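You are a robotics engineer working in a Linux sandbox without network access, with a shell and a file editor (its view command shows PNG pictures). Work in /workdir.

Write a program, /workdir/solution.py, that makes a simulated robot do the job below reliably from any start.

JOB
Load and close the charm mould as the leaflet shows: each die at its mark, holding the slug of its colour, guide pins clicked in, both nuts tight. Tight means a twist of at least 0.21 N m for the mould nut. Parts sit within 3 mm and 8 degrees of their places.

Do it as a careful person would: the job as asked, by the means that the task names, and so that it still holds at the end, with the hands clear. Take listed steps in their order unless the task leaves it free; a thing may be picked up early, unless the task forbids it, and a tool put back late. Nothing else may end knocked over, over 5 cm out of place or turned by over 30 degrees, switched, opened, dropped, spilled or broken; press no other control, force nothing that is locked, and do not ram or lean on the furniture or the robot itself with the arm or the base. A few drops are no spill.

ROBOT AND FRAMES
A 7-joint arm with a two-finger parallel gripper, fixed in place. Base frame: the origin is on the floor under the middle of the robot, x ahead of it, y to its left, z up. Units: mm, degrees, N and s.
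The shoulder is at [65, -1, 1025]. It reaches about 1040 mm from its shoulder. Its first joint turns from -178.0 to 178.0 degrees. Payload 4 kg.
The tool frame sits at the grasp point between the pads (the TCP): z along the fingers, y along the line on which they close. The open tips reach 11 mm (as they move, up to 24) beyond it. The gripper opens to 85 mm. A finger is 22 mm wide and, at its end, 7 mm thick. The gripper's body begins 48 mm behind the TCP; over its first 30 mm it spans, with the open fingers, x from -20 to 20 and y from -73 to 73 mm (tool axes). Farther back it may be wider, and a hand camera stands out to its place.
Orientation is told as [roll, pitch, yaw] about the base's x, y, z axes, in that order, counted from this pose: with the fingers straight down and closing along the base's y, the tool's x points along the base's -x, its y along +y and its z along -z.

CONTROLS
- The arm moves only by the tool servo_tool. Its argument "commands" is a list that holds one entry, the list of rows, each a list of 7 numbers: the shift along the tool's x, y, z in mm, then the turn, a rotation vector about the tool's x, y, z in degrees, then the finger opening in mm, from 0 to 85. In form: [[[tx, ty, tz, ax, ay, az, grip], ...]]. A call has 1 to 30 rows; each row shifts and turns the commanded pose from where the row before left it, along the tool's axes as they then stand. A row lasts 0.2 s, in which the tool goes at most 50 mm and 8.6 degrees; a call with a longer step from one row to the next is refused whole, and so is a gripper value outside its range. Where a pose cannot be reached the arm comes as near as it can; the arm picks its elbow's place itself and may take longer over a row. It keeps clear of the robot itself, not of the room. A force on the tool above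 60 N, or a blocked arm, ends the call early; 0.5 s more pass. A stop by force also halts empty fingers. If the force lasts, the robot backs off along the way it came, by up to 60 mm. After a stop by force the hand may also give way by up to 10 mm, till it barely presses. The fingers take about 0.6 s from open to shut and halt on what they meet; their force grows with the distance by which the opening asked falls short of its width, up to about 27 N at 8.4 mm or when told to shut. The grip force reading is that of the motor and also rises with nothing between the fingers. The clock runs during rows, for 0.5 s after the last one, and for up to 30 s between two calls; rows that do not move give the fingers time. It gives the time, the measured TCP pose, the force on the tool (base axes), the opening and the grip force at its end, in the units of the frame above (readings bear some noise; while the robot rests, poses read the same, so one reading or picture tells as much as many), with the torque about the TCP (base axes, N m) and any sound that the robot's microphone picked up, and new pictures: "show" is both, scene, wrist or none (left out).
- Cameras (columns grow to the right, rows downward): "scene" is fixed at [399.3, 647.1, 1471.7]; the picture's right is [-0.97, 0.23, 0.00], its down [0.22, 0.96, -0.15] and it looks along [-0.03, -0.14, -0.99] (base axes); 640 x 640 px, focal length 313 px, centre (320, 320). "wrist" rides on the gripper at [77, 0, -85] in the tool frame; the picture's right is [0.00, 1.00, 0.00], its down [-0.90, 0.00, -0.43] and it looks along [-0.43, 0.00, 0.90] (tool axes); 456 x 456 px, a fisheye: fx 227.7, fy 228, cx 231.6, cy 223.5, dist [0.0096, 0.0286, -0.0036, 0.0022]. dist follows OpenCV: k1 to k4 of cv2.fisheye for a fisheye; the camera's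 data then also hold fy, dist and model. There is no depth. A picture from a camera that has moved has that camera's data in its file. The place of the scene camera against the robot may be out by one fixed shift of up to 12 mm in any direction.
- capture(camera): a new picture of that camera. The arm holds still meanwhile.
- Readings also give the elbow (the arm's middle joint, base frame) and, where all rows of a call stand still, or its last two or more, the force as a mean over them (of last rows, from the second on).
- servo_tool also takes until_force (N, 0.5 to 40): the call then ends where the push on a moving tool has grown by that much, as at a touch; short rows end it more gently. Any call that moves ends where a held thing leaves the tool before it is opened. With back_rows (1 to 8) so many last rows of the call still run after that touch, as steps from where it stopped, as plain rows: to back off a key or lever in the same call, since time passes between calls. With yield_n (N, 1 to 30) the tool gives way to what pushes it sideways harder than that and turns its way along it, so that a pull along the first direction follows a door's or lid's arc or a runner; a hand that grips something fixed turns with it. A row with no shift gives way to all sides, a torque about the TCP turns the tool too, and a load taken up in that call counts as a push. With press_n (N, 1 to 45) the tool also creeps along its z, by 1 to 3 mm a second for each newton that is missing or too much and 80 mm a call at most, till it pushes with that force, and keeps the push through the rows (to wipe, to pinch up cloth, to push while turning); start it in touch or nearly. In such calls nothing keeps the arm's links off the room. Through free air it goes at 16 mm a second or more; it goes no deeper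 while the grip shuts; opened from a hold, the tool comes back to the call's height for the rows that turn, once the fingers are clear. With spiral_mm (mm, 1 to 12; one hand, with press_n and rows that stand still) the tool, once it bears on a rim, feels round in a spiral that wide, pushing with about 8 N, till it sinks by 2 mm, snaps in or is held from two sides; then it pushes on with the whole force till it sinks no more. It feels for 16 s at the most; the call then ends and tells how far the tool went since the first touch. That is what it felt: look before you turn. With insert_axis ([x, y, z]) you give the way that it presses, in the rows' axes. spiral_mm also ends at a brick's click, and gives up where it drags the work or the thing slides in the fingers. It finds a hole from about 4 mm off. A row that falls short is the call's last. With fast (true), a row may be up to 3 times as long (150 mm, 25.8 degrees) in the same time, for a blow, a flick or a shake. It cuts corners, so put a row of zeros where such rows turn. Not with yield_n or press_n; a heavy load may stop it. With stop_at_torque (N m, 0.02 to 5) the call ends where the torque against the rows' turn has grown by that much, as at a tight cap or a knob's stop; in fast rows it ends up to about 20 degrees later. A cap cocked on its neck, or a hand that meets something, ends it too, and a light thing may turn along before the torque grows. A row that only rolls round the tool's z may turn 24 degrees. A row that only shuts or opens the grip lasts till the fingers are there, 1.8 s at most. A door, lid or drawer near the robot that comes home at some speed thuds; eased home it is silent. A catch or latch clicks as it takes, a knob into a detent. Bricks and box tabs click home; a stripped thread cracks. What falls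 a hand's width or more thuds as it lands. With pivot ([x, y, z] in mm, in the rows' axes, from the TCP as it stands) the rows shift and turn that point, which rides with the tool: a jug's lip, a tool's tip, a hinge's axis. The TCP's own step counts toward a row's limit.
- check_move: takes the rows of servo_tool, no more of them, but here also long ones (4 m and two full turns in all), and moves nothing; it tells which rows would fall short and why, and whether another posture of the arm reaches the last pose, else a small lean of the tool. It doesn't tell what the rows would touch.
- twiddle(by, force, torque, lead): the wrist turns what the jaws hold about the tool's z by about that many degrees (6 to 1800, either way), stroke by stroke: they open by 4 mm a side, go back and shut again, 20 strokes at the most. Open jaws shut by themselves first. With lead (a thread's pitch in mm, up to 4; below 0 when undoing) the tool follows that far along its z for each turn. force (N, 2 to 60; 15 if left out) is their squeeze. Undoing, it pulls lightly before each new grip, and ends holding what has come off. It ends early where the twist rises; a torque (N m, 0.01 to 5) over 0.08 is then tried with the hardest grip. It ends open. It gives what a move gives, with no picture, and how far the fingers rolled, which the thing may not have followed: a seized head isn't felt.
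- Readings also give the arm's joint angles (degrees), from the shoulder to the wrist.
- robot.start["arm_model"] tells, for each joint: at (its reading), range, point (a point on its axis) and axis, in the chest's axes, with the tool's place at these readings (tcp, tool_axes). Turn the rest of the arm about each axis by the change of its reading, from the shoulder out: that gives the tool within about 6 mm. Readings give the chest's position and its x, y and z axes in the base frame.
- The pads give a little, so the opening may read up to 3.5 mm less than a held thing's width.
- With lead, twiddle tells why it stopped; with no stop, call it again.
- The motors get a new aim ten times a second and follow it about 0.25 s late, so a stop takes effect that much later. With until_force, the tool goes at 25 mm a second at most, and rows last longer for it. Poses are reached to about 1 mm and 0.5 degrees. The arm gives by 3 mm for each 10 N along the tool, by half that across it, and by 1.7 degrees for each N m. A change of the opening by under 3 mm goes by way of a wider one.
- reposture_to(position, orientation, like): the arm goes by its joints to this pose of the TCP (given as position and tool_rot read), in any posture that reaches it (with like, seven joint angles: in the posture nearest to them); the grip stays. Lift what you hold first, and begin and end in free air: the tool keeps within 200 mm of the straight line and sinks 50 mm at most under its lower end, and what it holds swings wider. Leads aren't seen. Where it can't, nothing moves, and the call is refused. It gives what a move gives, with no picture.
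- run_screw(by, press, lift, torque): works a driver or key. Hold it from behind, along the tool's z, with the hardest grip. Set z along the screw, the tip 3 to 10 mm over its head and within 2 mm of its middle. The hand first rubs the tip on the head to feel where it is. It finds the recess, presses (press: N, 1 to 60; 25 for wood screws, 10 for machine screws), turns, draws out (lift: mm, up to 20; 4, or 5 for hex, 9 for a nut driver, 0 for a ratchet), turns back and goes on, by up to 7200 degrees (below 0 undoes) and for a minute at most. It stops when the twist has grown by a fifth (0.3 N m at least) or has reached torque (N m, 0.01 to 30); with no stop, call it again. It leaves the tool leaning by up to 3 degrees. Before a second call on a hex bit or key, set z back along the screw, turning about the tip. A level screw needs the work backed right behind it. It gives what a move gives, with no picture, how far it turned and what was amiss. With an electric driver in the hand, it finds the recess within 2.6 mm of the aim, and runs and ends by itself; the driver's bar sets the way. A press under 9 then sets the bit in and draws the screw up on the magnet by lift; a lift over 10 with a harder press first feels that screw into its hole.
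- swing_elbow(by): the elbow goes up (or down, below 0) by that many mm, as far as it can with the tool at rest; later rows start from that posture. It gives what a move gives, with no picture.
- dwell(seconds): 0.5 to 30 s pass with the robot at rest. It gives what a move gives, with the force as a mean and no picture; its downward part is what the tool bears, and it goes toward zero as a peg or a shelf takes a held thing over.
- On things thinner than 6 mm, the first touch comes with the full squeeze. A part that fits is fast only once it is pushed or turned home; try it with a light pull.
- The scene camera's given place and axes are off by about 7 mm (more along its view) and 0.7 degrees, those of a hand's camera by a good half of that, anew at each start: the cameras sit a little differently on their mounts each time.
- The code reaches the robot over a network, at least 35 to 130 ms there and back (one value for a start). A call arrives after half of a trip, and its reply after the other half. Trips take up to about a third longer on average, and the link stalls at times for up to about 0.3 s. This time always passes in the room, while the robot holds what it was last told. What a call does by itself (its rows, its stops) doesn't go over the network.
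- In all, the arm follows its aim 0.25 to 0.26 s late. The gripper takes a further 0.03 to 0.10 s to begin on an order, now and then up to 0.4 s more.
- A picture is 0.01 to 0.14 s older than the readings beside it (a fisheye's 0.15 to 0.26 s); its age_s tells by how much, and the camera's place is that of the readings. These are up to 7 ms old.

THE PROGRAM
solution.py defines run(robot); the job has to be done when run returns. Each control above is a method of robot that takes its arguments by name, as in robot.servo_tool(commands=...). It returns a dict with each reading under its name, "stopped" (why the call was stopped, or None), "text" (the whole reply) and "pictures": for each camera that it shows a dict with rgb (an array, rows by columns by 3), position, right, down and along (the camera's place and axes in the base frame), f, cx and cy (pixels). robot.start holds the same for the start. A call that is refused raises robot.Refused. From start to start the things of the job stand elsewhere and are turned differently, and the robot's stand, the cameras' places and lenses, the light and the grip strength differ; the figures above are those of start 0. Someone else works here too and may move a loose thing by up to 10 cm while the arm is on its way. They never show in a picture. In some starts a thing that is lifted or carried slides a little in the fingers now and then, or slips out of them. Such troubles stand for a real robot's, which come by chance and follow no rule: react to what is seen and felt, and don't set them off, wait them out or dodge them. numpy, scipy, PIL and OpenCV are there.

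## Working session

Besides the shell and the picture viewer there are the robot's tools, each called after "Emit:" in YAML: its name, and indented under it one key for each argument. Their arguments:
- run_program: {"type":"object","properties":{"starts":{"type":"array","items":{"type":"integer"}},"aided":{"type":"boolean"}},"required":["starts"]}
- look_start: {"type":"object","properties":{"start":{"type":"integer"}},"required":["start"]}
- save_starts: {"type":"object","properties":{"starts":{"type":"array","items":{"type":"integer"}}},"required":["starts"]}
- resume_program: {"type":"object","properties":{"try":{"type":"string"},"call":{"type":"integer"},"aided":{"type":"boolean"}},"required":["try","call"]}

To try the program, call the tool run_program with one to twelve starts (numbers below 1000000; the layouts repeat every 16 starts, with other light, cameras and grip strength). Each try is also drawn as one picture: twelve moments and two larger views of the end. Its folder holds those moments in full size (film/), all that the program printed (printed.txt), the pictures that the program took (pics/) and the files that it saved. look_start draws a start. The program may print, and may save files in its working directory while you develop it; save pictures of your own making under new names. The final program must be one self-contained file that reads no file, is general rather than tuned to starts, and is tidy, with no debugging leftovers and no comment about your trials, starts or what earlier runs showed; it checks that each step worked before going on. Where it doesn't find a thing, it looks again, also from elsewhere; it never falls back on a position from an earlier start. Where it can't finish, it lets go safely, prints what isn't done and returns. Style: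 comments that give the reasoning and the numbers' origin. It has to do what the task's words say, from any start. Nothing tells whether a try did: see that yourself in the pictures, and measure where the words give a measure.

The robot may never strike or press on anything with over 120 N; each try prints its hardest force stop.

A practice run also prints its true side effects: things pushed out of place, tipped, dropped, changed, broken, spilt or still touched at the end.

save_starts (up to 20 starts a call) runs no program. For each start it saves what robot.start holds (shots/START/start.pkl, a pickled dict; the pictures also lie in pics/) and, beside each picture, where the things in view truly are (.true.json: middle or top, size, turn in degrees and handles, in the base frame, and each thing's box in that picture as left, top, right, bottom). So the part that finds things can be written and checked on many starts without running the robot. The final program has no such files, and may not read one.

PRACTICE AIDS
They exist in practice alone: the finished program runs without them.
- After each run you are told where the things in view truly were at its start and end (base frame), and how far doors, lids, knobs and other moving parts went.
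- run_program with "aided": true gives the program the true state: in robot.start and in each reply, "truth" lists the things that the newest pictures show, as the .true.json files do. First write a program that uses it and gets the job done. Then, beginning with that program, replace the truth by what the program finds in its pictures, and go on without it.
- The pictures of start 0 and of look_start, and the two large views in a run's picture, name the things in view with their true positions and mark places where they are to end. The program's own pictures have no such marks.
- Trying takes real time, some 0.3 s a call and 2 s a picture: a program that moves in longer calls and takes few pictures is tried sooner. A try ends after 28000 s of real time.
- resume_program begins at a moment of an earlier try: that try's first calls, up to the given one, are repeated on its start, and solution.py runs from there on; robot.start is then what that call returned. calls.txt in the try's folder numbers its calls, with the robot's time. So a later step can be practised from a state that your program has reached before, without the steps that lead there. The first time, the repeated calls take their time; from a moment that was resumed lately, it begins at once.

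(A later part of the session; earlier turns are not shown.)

View /workdir/pics/a.png

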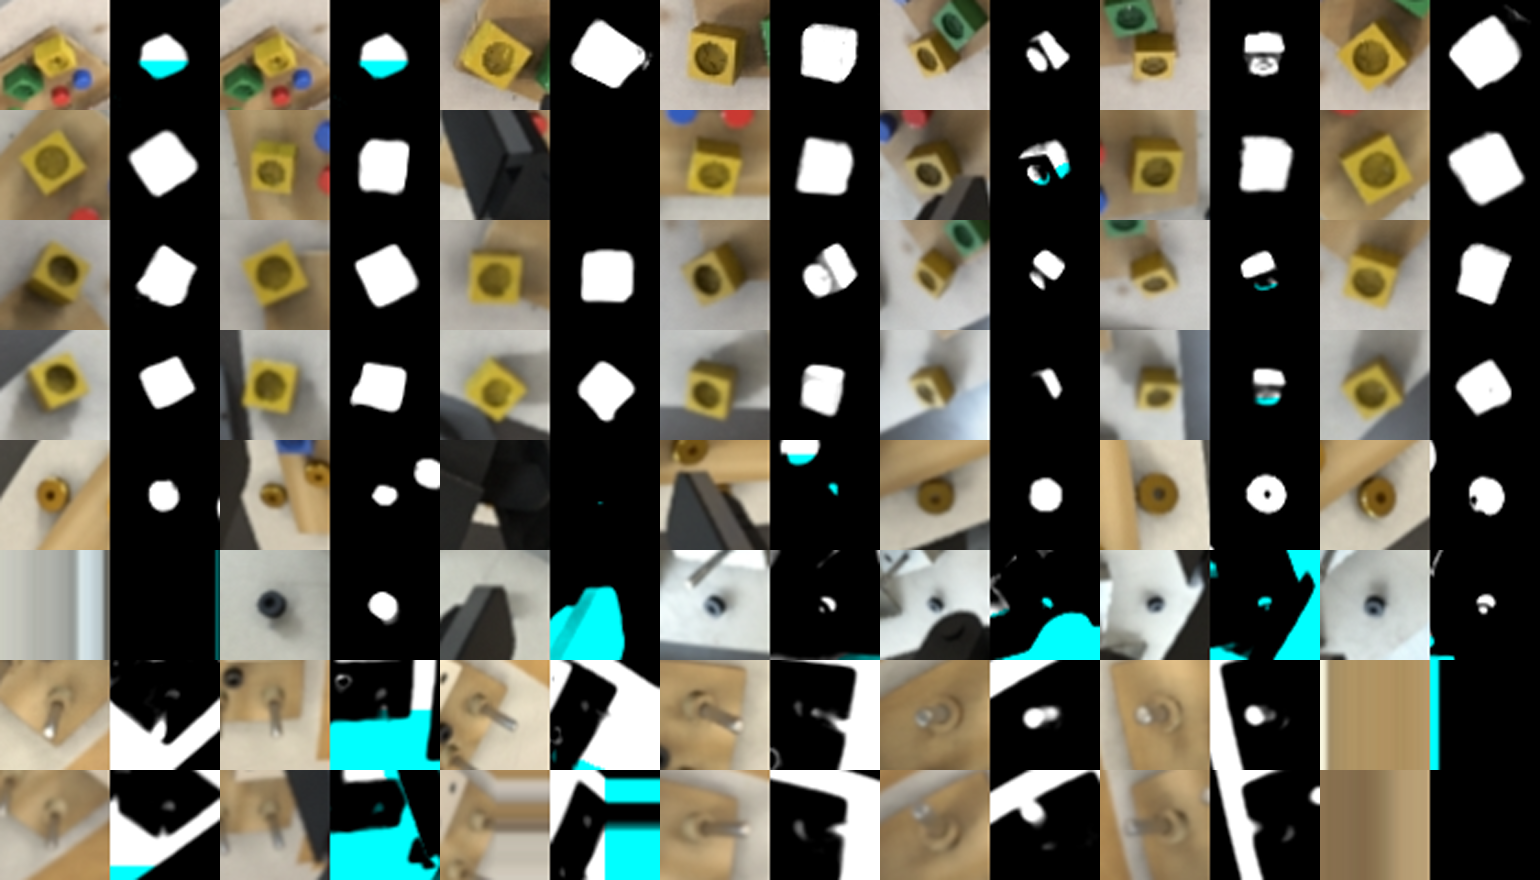

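```bash
cd /workdir; ls; ls dev dev/src runs; wc -l dev/src/*; cat dev/src/a_basics.py dev/src/b_arm.py
```

```text
dev
pics
runs
shots
solution.py
start0
util_show.py
util_show2.py
dev:
all.py
c1.py
c2.py
c3.py
c4.py
cam.py
d1.py
d2.py
d3.py
d4.py
d5.py
e1.py
f1.py
f2.py
f3.py
f4.py
f5.py
f6.py
f7.py
f8.py
f9.py
l1.py
lib.py
lm.py
mont.py
pads.pkl
pairs.pkl
src
x1.py
x2.py
x3.py
x4.py
x5.py
x6.py
x7.py
x8.py
xlib.py

dev/src:
a_basics.py
b_arm.py
c_shapes.py
d_vision.py
e_search.py

runs:
002_start6
003_start0
004_start0
005_start8
006_start8
007_start8
008_start11
008_start14
008_start8
009_start18
009_start22
009_start23
009_start24
010_start16
010_start17
010_start19
010_start20
010_start21
010_start25
010_start26
010_start27
010_start28
010_start29
010_start30
010_start31
011_start16
011_start18
011_start19
011_start20
011_start21
011_start23
011_start26
011_start28
   97 dev/src/a_basics.py
  110 dev/src/b_arm.py
  121 dev/src/c_shapes.py
  194 dev/src/d_vision.py
  149 dev/src/e_search.py
  671 total
"""Loads and closes the charm mould.

The wrist camera is calibrated on the scene itself, every part is found by its colour and measured by
fitting its outline in several pictures, each grip is planned against a height map of what stands
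around, and each placing is checked by touch and by a picture. Units: mm, degrees, N, N m.
"""
import itertools

import cv2
import numpy as np
from scipy import ndimage
from scipy.optimize import least_squares
from scipy.spatial.transform import Rotation

X, Y, UP = np.eye(3)
FINGERS_DOWN = np.diag([-1.0, 1.0, -1.0])


class Setback(Exception):
    """A step went wrong in a way that a fresh look and another try may cure."""


def turn(axis, degrees):
    """Rotation matrices about an axis; degrees may be an array."""
    vectors = np.multiply.outer(np.asarray(degrees, float), np.asarray(axis, float))
    return Rotation.from_rotvec(vectors.reshape(-1, 3), degrees=True).as_matrix().reshape(*vectors.shape, 3)


def rotvec(matrix):
    return Rotation.from_matrix(matrix).as_rotvec(degrees=True)


def norm(v):
    return np.linalg.norm(v, axis=-1)


def unit(v):
    return v / (norm(v)[..., None] + 1e-12)


def dot(a, b):
    return np.sum(a * b, axis=-1)


def wrap(degrees):
    return (degrees + 180.0) % 360.0 - 180.0


def angle(a, b):
    return np.degrees(np.arccos(np.clip(dot(unit(a), unit(b)), -1.0, 1.0)))


def angle_about(axis, a, b):
    return np.degrees(np.arctan2(dot(np.cross(a, b), axis), dot(a, b)))


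def heading(v):
    return np.degrees(np.arctan2(v[..., 1], v[..., 0]))


def swing(a, b):
    """The smallest turn that takes direction a to direction b."""
    return turn(unit(np.cross(a, b)), angle(a, b))


def ramp(value, zero, one):
    return np.clip((value - zero) / (one - zero), 0.0, 1.0)


def hand_axes(yaw, lean=0.0):
    """Fingers down, leaning about their closing line; a positive lean lifts the camera."""
    return turn(UP, yaw) @ turn(Y, lean) @ FINGERS_DOWN


class Pose:
    """A place and three axes (the columns of R). Called on points, it carries them out of its frame."""

    def __init__(self, p, R=np.eye(3)):
        self.p, self.R = np.array(p, float), np.array(R, float)

    def __call__(self, points):
        return np.asarray(points, float) @ self.R.T + self.p

    def __matmul__(self, other):
        return Pose(self(other.p), self.R @ other.R)

    def __add__(self, shift):
        return Pose(self.p + shift, self.R)

    @property
    def inverse(self):
        return Pose(-self.p @ self.R, self.R.T)

    def turned(self, rotation, about):
        return Pose(about + rotation @ (self.p - about), rotation @ self.R)


# ---------------------------------------------------------------------------------------------- arm

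def tool_pose(reply):
    return Pose(reply["position"], Rotation.from_euler("xyz", reply["tool_rot"], degrees=True).as_matrix() @ FINGERS_DOWN)


class Arm:
    """Absolute moves on top of servo_tool's relative rows."""

    def __init__(self, robot):
        self.robot = robot
        self.reply = robot.start
        self.opening = 85.0
        self.aim = self.pose
        model = robot.start["arm_model"]
        joints = np.array(model["point"], float)
        self.shoulder = np.array([*joints[0, :2], joints[1, 2]]) + robot.start["chest position"]
        self.upper = norm(joints[3] - joints[1])
        self.fore = norm(joints[5] - joints[3])
        self.hand = norm(np.array(model["tcp"]) - joints[5])

    @property
    def pose(self):
        return tool_pose(self.reply)

    @property
    def width(self):
        return self.reply["grip_width"]

    def bearing(self, p):
        return heading(p - self.shoulder)

    def posture(self, p, R):
        """Joint angles for tool poses with the elbow straight up, and the reach left over."""
        tool = R[..., 2]
        wrist = p - self.hand * tool - self.shoulder
        span = np.minimum(norm(wrist), self.upper + self.fore - 1e-3)
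        at_shoulder = np.arccos((self.upper ** 2 + span ** 2 - self.fore ** 2) / (2 * self.upper * span))
        at_elbow = np.arccos((span ** 2 - self.upper ** 2 - self.fore ** 2) / (2 * self.upper * self.fore))
        lift = np.radians(angle(wrist, UP)) - at_shoulder
        out = unit(wrist * [1, 1, 0])
        fore = np.sin(lift + at_elbow)[..., None] * out + np.cos(lift + at_elbow)[..., None] * UP
        hinge = unit(np.cross(fore, tool))
        joints = [heading(wrist), np.degrees(lift), 0 * lift, np.degrees(at_elbow),
                  angle_about(-fore, np.cross(UP, out), hinge), angle(fore, tool),
                  angle_about(-tool, hinge, -R[..., 1])]
        return np.stack(joints, -1), self.upper + self.fore - norm(wrist)

    def strain(self, p, R):
        """0 for an easy pose, growing toward the joints' limits, infinite beyond them."""
        joints, spare = self.posture(p, R)
        q = np.abs(joints)
        near = np.stack([ramp(spare, 45, 8), ramp(q[..., 3], 125, 140), ramp(q[..., 4], 50, 100),
                         ramp(q[..., 5], 30, 12), ramp(q[..., 5], 100, 113), ramp(q[..., 6], 100, 155)])
        return np.where(near.max(0) < 1, (near ** 2).sum(0), np.inf)

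    def _split(self, pose):
        """Yaw, unwound so that it never crosses the last joint's gap, and the tilt as a rotation vector."""
        tilt = swing(-UP, pose.R[:, 2])
        yaw = heading(tilt.T @ pose.R[:, 1]) - 90
        middle = self.bearing(pose.p) - 180
        return middle + wrap(yaw - middle), rotvec(tilt)

    def path(self, start, end, step=48.0):
        """Poses along the straight line, spaced within a row's limits of 50 mm and 8.6 degrees."""
        (yaw0, tilt0), (yaw1, tilt1) = self._split(start), self._split(end)
        degrees = np.hypot(yaw1 - yaw0, norm(tilt1 - tilt0))
        count = int(np.ceil(max(norm(end.p - start.p) / step, degrees / 8.0, 1)))
        return [Pose(start.p + s * (end.p - start.p),
                     turn(tilt0 + s * (tilt1 - tilt0), 1) @ hand_axes(yaw0 + s * (yaw1 - yaw0)))
                for s in np.arange(1, count + 1) / count]

    def follow(self, poses, still=0, opening=None, **options):
        """Goes through the poses and then rests for some rows, in which the fingers go to the opening."""
        rows, last = [], self.aim
        for pose in poses:
            step = last.inverse @ pose
            rows.append([*step.p, *rotvec(step.R), self.opening])
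            last = pose
        if opening is not None:
            self.opening = float(np.clip(opening, 0, 85))
        rows += [[0] * 6 + [self.opening]] * still
        show = options.pop("show", "none")
        for k in range(0, len(rows), 30):
            self.reply = self.robot.servo_tool(commands=[[[float(v) for v in row] for row in rows[k:k + 30]]],
                                               show=show if k + 30 >= len(rows) else "none", **options)
            if self.reply["stopped"] or any("out of reach" in key for key in self.reply):
                self.aim = self.pose
                return False
        # Pressing and feeling shift the commanded pose unseen; the arm follows to about 1 mm otherwise.
        self.aim = last if norm(self.pose.p - last.p) < 2.5 else self.pose
        return True

    def move(self, pose, step=48.0, **options):
        return self.follow(self.path(self.aim, pose, step), **options)

    def grip(self, opening):
        self.follow([], still=1, opening=opening)

    def square_elbow(self):
        """Turning the hand lets the elbow creep sideways, toward the post on the robot's stand."""
        pose = self.pose
        try:
            self.reply = self.robot.reposture_to(position=self.reply["position"], orientation=self.reply["tool_rot"],
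                                                 like=self.posture(pose.p, pose.R)[0].tolist())
        except self.robot.Refused:
            self.reply = self.robot.swing_elbow(by=100)
        self.aim = self.pose
```

```bash
cd /workdir; cat dev/src/c_shapes.py dev/src/d_vision.py
```

```text
# ------------------------------------------------------------------------------------------- shapes

class Solid:
    """A box, or an upright cylinder if it is given two sizes (diameter, height)."""

    def __init__(self, size, at=(0, 0, 0), colour=None, outlined=True):
        self.round = len(size) == 2
        self.half = np.array([size[0], size[-2], size[-1]]) / 2
        self.at, self.colour, self.outlined = np.array(at, float), colour, outlined
        rim = ring(2, 0, count=24)[:-1, :2] if self.round else square(2, 2, 0)[:-1, :2]
        self.corners = self.at + self.half * np.array([[x, y, z] for z in (-1, 1) for x, y in rim])

    def distance(self, points):
        """Negative inside."""
        q = np.abs(points - self.at)
        if self.round:
            return np.maximum(np.hypot(q[..., 0], q[..., 1]) - self.half[0], q[..., 2] - self.half[2])
        return (q - self.half).max(-1)

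    def skin(self, step):
        ticks = [np.linspace(-h, h, int(np.ceil(2 * h / step)) + 1) for h in self.half]
        points = np.stack(np.meshgrid(*ticks), -1).reshape(-1, 3) + self.at
        depth = -self.distance(points)
        return points[(depth > -0.3) & (depth < 0.7 * step)]


def ring(diameter, z, x=0.0, y=0.0, count=16):
    a = np.linspace(0, 2 * np.pi, count + 1)
    return np.c_[x + diameter / 2 * np.cos(a), y + diameter / 2 * np.sin(a), z + 0 * a]


def square(length, width, z, x=0.0):
    return np.array([[x + i * length / 2, j * width / 2, z] for i, j in ((1, 1), (-1, 1), (-1, -1), (1, -1), (1, 1))])


def along(line, step):
    """Evenly spaced points on a polyline, and its direction at each."""
    pieces = np.diff(line, axis=0)
    run = np.r_[0, np.cumsum(norm(pieces))]
    count = max(int(run[-1] / step), 8)
    at = (np.arange(count) + 0.5) * run[-1] / count
    k = np.searchsorted(run, at) - 1
    return line[k] + unit(pieces[k]) * (at - run[k])[:, None], unit(pieces[k])


class Kind:
    """A sort of thing: its solids, the rims drawn on its faces, and how it is gripped.

    width is what the jaws close on, top the upper end of that piece, and bite how far the fingertips
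    may reach down it without meeting what the thing stands on or is set into.
    """

    def __init__(self, name, solids, rims=(), width=0.0, top=0.0, bite=0.0, step=3.0, sure=0.65):
        self.name, self.solids, self.rims, self.step = name, solids, rims, step
        self.width, self.top, self.bite, self.sure = width, top, bite, sure
        self.round = solids[0].round
        self.corners = np.vstack([solid.corners for solid in solids])
        self.radius = norm(self.corners).max()
        self.skin = np.vstack([solid.skin(1.0 if self.radius < 50 else 1.4) for solid in solids])


# Sizes measured on the kit with the calibrated wrist camera and the jaws. The base's frame lies in its
# top face with the marks toward -y; the plate's in the middle of its slab.
POCKETS = (-72.0, -24.0, 24.0, 72.0)
MARK_Y = -32.5
PIN_HOLES = ((-108.0, 20.0), (108.0, -20.0))
STUDS = ((-112.0, -17.0), (112.0, 17.0))
BASE_HEIGHT, STUD_TOP = 26.0, 57.5
COLOURS = ("red", "yellow", "blue", "green")

BASE = Kind("base", [Solid((260, 96, BASE_HEIGHT), (0, 0, -BASE_HEIGHT / 2), outlined=False)]
            + [Solid((8, STUD_TOP), (x, y, STUD_TOP / 2)) for x, y in STUDS],
            [square(260, 96, 0)] + [square(33.4, 33.4, 0, x) for x in POCKETS]
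            + [ring(10.5, 0, x, y) for x, y in PIN_HOLES], step=5.0)
BOARD = Kind("board", [Solid((370, 200, 9), colour="wood")], step=8.0)
LEAFLET = Kind("leaflet", [Solid((420, 4, 270))], step=12.0)
DIE = Kind("die", [Solid((32, 32, 23), colour="own")], [ring(23, 11.5)], width=32, top=11.5, bite=10.5)
SLUG = Kind("slug", [Solid((20.6, 15), colour="own")], width=20.6, top=7.5, bite=8.5, step=2.0)
PIN = Kind("pin", [Solid((10, 56), colour="grey")], width=10, top=28, bite=18, sure=0.3)
PLATE = Kind("plate", [Solid((256, 68, 8), outlined=False), Solid((68, 18, 22), (0, 0, 15), colour="dark")],
             [square(256, 68, 4)] + [ring(11.4, 4, x, y) for x, y in PIN_HOLES]
             + [ring(9.5, 4, x, y) for x, y in STUDS], width=18, top=26, bite=19, step=5.0, sure=0.55)
COLLAR = Kind("collar", [Solid((19.6, 10), colour="dark")], width=19.6, top=5, bite=8.5, step=2.0)
NUT = Kind("nut", [Solid((27.4, 11), colour="brass")], [ring(8, 5.5), ring(8, -5.5)], width=27.4, top=5.5,
           bite=9.5, step=2.5)


class Thing:
    def __init__(self, kind, pose, colour=None):
        self.kind, self.pose, self.colour = kind, pose, colour
        self.score = 0.0

    def __str__(self):
        return f"{self.colour} {self.kind.name}" if self.colour else self.kind.name

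    def distance(self, points):
        local = self.pose.inverse(points)
        return np.min([solid.distance(local) for solid in self.kind.solids], axis=0)


def fingertip(opening):
    """How far the tips reach past the TCP: they swing on 57 mm links, 11 mm when open and 24 at most."""
    return np.sqrt(57.15 ** 2 - (opening / 2 - 5.8) ** 2) - 33.0


def hand_pieces(opening):
    """The hand as convex pieces in the tool frame. Each runs between two rectangles (x0, x1, y0, y1, z)."""
    inner, tip = opening / 2, fingertip(opening)
    pieces = [[(-20, 20, -inner - 31, inner + 31, -48), (-38, 38, -inner - 31, inner + 31, -80)],
              [(-58, 44, -44, 44, -85), (-58, 44, -44, 44, -145)],      # coupling and cable box
              [(-42, 42, -42, 42, -145), (-42, 42, -42, 42, -310)],     # wrist
              [(40, 88, -48, 48, -130), (40, 88, -48, 48, -170)],       # the arm's own camera housing
              [(60, 100, -22, 22, -80), (60, 104, -22, 22, -120)]]      # the wrist camera
    for side in (-1, 1):
        knuckle = (-14, 14, side * inner, side * (inner + 31), tip - 47)
        pieces += [[(-11, 11, side * inner, side * (inner + 7), tip), knuckle],
                   [knuckle, (-20, 20, 0, side * (inner + 31), -48)]]
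    return [np.array([[[[x, y, z] for y in (y0, y1)] for x in (x0, x1)] for x0, x1, y0, y1, z in piece], float)
            for piece in pieces]


# ------------------------------------------------------------------------------------------- vision

def colour_maps(rgb):
    """How surely each pixel has each of the kit's colours, from 0 to 1.

    The limits lie between the kit's hues and saturations: wood stays under 0.5 in saturation and brass
    over 0.6; steel and table are nearly colourless and serve for the white balance.
    """
    _, sat, val = cv2.split(cv2.cvtColor(rgb, cv2.COLOR_RGB2HSV))
    neutral = (sat < 0.2) & (val > 0.45) & (val < 0.97)
    if neutral.sum() > 2000:
        cast = rgb[neutral].mean(0)
        rgb = rgb * (cast.mean() / cast) ** 0.7
    hue, sat, val = cv2.split(cv2.cvtColor(cv2.GaussianBlur(rgb, (0, 0), 0.6), cv2.COLOR_RGB2HSV))

    def tint(middle, reach, pale, full):
        return ramp(np.abs(wrap(hue - middle)), reach + 5, reach) * ramp(sat, pale, full) * ramp(val, 0.08, 0.16)

    return {"red": tint(0, 14, 0.3, 0.45), "yellow": tint(53, 11, 0.44, 0.58), "blue": tint(221, 14, 0.26, 0.4),
            "green": tint(128, 26, 0.2, 0.34), "brass": tint(39, 9, 0.47, 0.6),
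            "wood": tint(37, 10, 0.17, 0.27), "dark": ramp(val, 0.46, 0.3) * ramp(sat * val, 0.16, 0.1),
            "grey": ramp(sat, 0.34, 0.2) * ramp(val, 0.2, 0.3)}


class View:
    """One picture of the wrist camera (an OpenCV fisheye)."""

    def __init__(self, reply, mount):
        picture = reply["pictures"]["wrist"]
        self.rgb = picture["rgb"].astype(np.float32) / 255
        self.focal = np.array([picture["f"], picture["fy"]])
        self.centre = np.array([picture["cx"], picture["cy"]])
        self.bend = np.r_[picture["dist"][::-1], 1.0]
        # The TCP reading and the picture's own axes are the steady readings; the mount links them to the lens.
        self.rider = Pose(reply["position"], np.array([picture[key] for key in ("right", "down", "along")]).T)
        self.tool = tool_pose(reply)
        self.camera = self.rider @ mount
        self.maps = colour_maps(self.rgb)
        self.maps["clear"] = self._clear(reply["grip_width"])

    def _clear(self, opening):
        """1 where a pixel is inside the lens's circle and not on the hand."""
        clear = np.zeros(self.rgb.shape[:2], np.uint8)
        cv2.circle(clear, self.centre.astype(int).tolist(), int(1.08 * self.focal[0]), 1, -1)
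        pieces = hand_pieces(opening)
        for piece in [pieces[0], *pieces[-4:]]:
            uv = self.project(self.tool(piece.reshape(-1, 3)))
            cv2.fillConvexPoly(clear, cv2.convexHull(uv.round().astype(np.int32)), 0)
        return cv2.erode(clear, np.ones((5, 5)), borderValue=0).astype(np.float32)

    def project(self, points):
        q = self.camera.inverse(points)
        across = np.hypot(q[..., 0], q[..., 1]) + 1e-9
        off_axis = np.arctan2(across, q[..., 2])
        return q[..., :2] * (off_axis * np.polyval(self.bend, off_axis ** 2) / across)[..., None] * self.focal + self.centre

    def rays(self, uv):
        """Unit directions in the camera's axes."""
        flat = (uv - self.centre) / self.focal
        off_axis = bent = norm(flat)
        for _ in range(8):
            off_axis = bent / np.polyval(self.bend, off_axis ** 2)
        return np.concatenate([unit(flat) * np.sin(off_axis)[..., None], np.cos(off_axis)[..., None]], -1)

    def sample(self, name, uv):
        """The named map (or "rgb") at the pixels; uv has the shape (..., n, 2)."""
        image = self.rgb if name == "rgb" else self.maps[name]
        grid = uv.astype(np.float32).reshape(-1, uv.shape[-2], 2)
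        values = cv2.remap(image, grid, None, cv2.INTER_CUBIC if name == "rgb" else cv2.INTER_LINEAR)
        return values.reshape(uv.shape[:-1] + image.shape[2:])


def calibrate(views, mount):
    """The mount at which matched features' rays meet, and the points where they do.

    The camera's given place is several millimetres off, more than the parts' play.
    """
    sift = cv2.SIFT_create(contrastThreshold=0.015, enable_precise_upscale=True)
    features = []
    for view in views:
        grey = (cv2.cvtColor(view.rgb, cv2.COLOR_RGB2GRAY) * 255).astype(np.uint8)
        mask = cv2.erode(view.maps["clear"], np.ones((13, 13))).astype(np.uint8)
        spots, codes = sift.detectAndCompute(grey, mask)
        if len(spots) > 10:
            features.append((view.rider, view.rays(np.array([spot.pt for spot in spots])), codes))
    matches = [[(rider.p, rider.R, rays[k]) for (rider, rays, _), k in ((a, best.queryIdx), (b, best.trainIdx))]
               for a, b in itertools.combinations(features, 2) if norm(a[0].p - b[0].p) > 25
               for best, second in cv2.BFMatcher().knnMatch(a[2], b[2], k=2) if best.distance < 0.75 * second.distance]
    if len(matches) < 150:
        raise Setback("too little texture to calibrate the camera")
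    place, axes, rays = (np.array([[side[k] for side in match] for match in matches]) for k in range(3))

    def geometry(x):
        eyes = place + axes @ (mount.p + x[:3])
        sights = np.einsum("nkij,nkj->nki", axes, rays @ (turn(x[3:], 1) @ mount.R).T)
        return eyes[:, 0], eyes[:, 1] - eyes[:, 0], sights[:, 0], sights[:, 1]

    def misses(x):
        _, baseline, first, second = geometry(x)
        a, b = np.cross(baseline, first), np.cross(baseline, second)
        return views[0].focal[0] * dot(a, second) / np.sqrt(dot(a, a) + dot(b, b))

    x = np.zeros(6)
    for pixels in (2.0, 0.3):
        x = least_squares(misses, x, loss="cauchy", f_scale=pixels).x
    eye, baseline, first, second = geometry(x)
    across = np.cross(first, second)
    depth = dot(np.cross(baseline, second), across) / dot(across, across)
    good = (np.abs(misses(x)) < 0.6) & (norm(across) > 0.06) & (depth > 80)
    return Pose(mount.p + x[:3], turn(x[3:], 1) @ mount.R), (eye + first * depth[:, None])[good]


def model_edges(thing, view, others):
    """Points on the thing's outline and rims that the view can see, their directions, and the colour inside."""
    eye = thing.pose.inverse(view.camera.p)
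    lines = [(rim, None) for rim in thing.kind.rims]
    for solid in thing.kind.solids:
        if solid.outlined:
            sights = unit(solid.corners - eye)
            flat = sights @ swing(UP, sights.mean(0))
            order = cv2.convexHull((flat[:, :2] / flat[:, 2:]).astype(np.float32), returnPoints=False)[:, 0]
            lines.append((solid.corners[np.r_[order, order[0]]], thing.colour if solid.colour == "own" else solid.colour))
    samples = [along(line, thing.kind.step) for line, _ in lines]
    points = thing.pose(np.vstack([p for p, _ in samples]))
    directions = np.vstack([d for _, d in samples]) @ thing.pose.R.T
    colours = np.concatenate([[colour or ""] * len(p) for (p, _), (_, colour) in zip(samples, lines)])
    lookout = points[:, None] + unit(view.camera.p - points)[:, None] * np.r_[2:20:3, 20:100:7][:, None]
    seen = (view.sample("clear", view.project(points)) > 0.99) & (thing.distance(lookout).min(1) > -0.5)
    for other in others:
        if other is not thing and norm(other.pose.p - thing.pose.p) < other.kind.radius + thing.kind.radius + 60:
            seen &= other.distance(lookout).min(1) > (-0.5 if other.kind.radius > 50 else 0.3)
    return points[seen], directions[seen], colours[seen]


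def picture_edges(view, points, directions, colours, reach):
    """Looks up to reach pixels across each model edge for the picture's edge.

    Returns the normal of the plane through the lens and the edge found, and how distinct that is (0 to 1).
    """
    uv = view.project(points)
    run = unit(view.project(points + directions) - uv)
    out = run[:, ::-1] * [1, -1]
    offsets = np.arange(-reach - 2, reach + 2.1, 0.5)
    across = uv[:, None] + offsets[:, None] * out[:, None]
    profile = np.mean([view.sample("rgb", across + k * run[:, None]) for k in (-1, 0, 1)], axis=0)
    slope = norm(ndimage.gaussian_filter1d(np.sqrt(np.abs(profile)), 1.3, axis=1, order=1))
    weight = np.ones_like(slope)
    for colour in set(colours) - {""}:
        own = view.sample(colour, across[colours == colour])
        weight[colours == colour, 4:-4] = np.clip(own[:, :-8] - own[:, 8:], 0, 1) * 0.9 + 0.1
    weight *= view.sample("clear", across) > 0.5
    peak = (slope >= np.roll(slope, 1, 1)) & (slope > np.roll(slope, -1, 1)) & (np.abs(offsets) <= reach)
    # Grain makes slopes of about 0.004 a sample, the kit's edges 0.015 and more.
    merit = peak * weight * np.sqrt(slope) * np.exp(-(offsets / reach) ** 2)
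    k, rows = merit.argmax(1).clip(1, len(offsets) - 2), np.arange(len(uv))
    before, at, after = slope[rows, k - 1], slope[rows, k], slope[rows, k + 1]
    shift = offsets[k] + 0.25 * (after - before) / (2 * at - before - after + 1e-9)
    sights = view.rays(uv + np.clip(shift, -reach, reach)[:, None] * out) @ view.camera.R.T
    distinct = (merit[rows, k] > 0) * ramp(at, 0.004, 0.012) * ramp(weight[rows, k], 0.05, 0.55)
    return unit(np.cross(sights, directions)), distinct


def fit(thing, views, others=(), shift=(20, 20, 20), tilt=(30, 30, 30), reaches=(5, 3, 2), frame=np.eye(3)):
    """Moves the thing till its edges lie on those in the views; its score is the share of them that then do.

    shift and tilt say how far it may be from its present pose, along and about the frame's axes.
    """
    start = thing.pose
    stiffness = np.r_[1 / np.array(shift), 1 / np.radians(tilt)]
    thing.score = 0.0
    for reach in reaches:
        found = []
        for view in views:
            points, directions, colours = model_edges(thing, view, others)
            if len(points) >= 6:
                normals, distinct = picture_edges(view, points, directions, colours, reach)
                normals *= (view.focal[0] / norm(points - view.camera.p))[:, None]
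                found.append((thing.pose.inverse(points), normals, normals @ view.camera.p, distinct))
        if not found:
            break
        local, normals, offsets, distinct = map(np.concatenate, zip(*found))
        for _ in range(5):
            points = thing.pose(local)
            miss = dot(normals, points) - offsets
            weight = np.sqrt(distinct) / (1 + (miss / (0.45 * reach)) ** 2)
            rows = np.c_[normals @ frame, np.cross(points - thing.pose.p, normals) @ frame] * weight[:, None]
            moved = np.r_[(thing.pose.p - start.p) @ frame, np.radians(rotvec(thing.pose.R @ start.R.T)) @ frame]
            step = np.linalg.solve(rows.T @ rows + np.diag(stiffness ** 2), -rows.T @ (miss * weight) - stiffness ** 2 * moved)
            thing.pose = Pose(thing.pose.p + frame @ step[:3], turn(frame @ step[3:], np.degrees(1)) @ thing.pose.R)
        thing.score = np.sum(distinct * np.exp(-(miss / 1.0) ** 2)) / (len(miss) + 2)
        thing.miss = miss
    return thing.score
```

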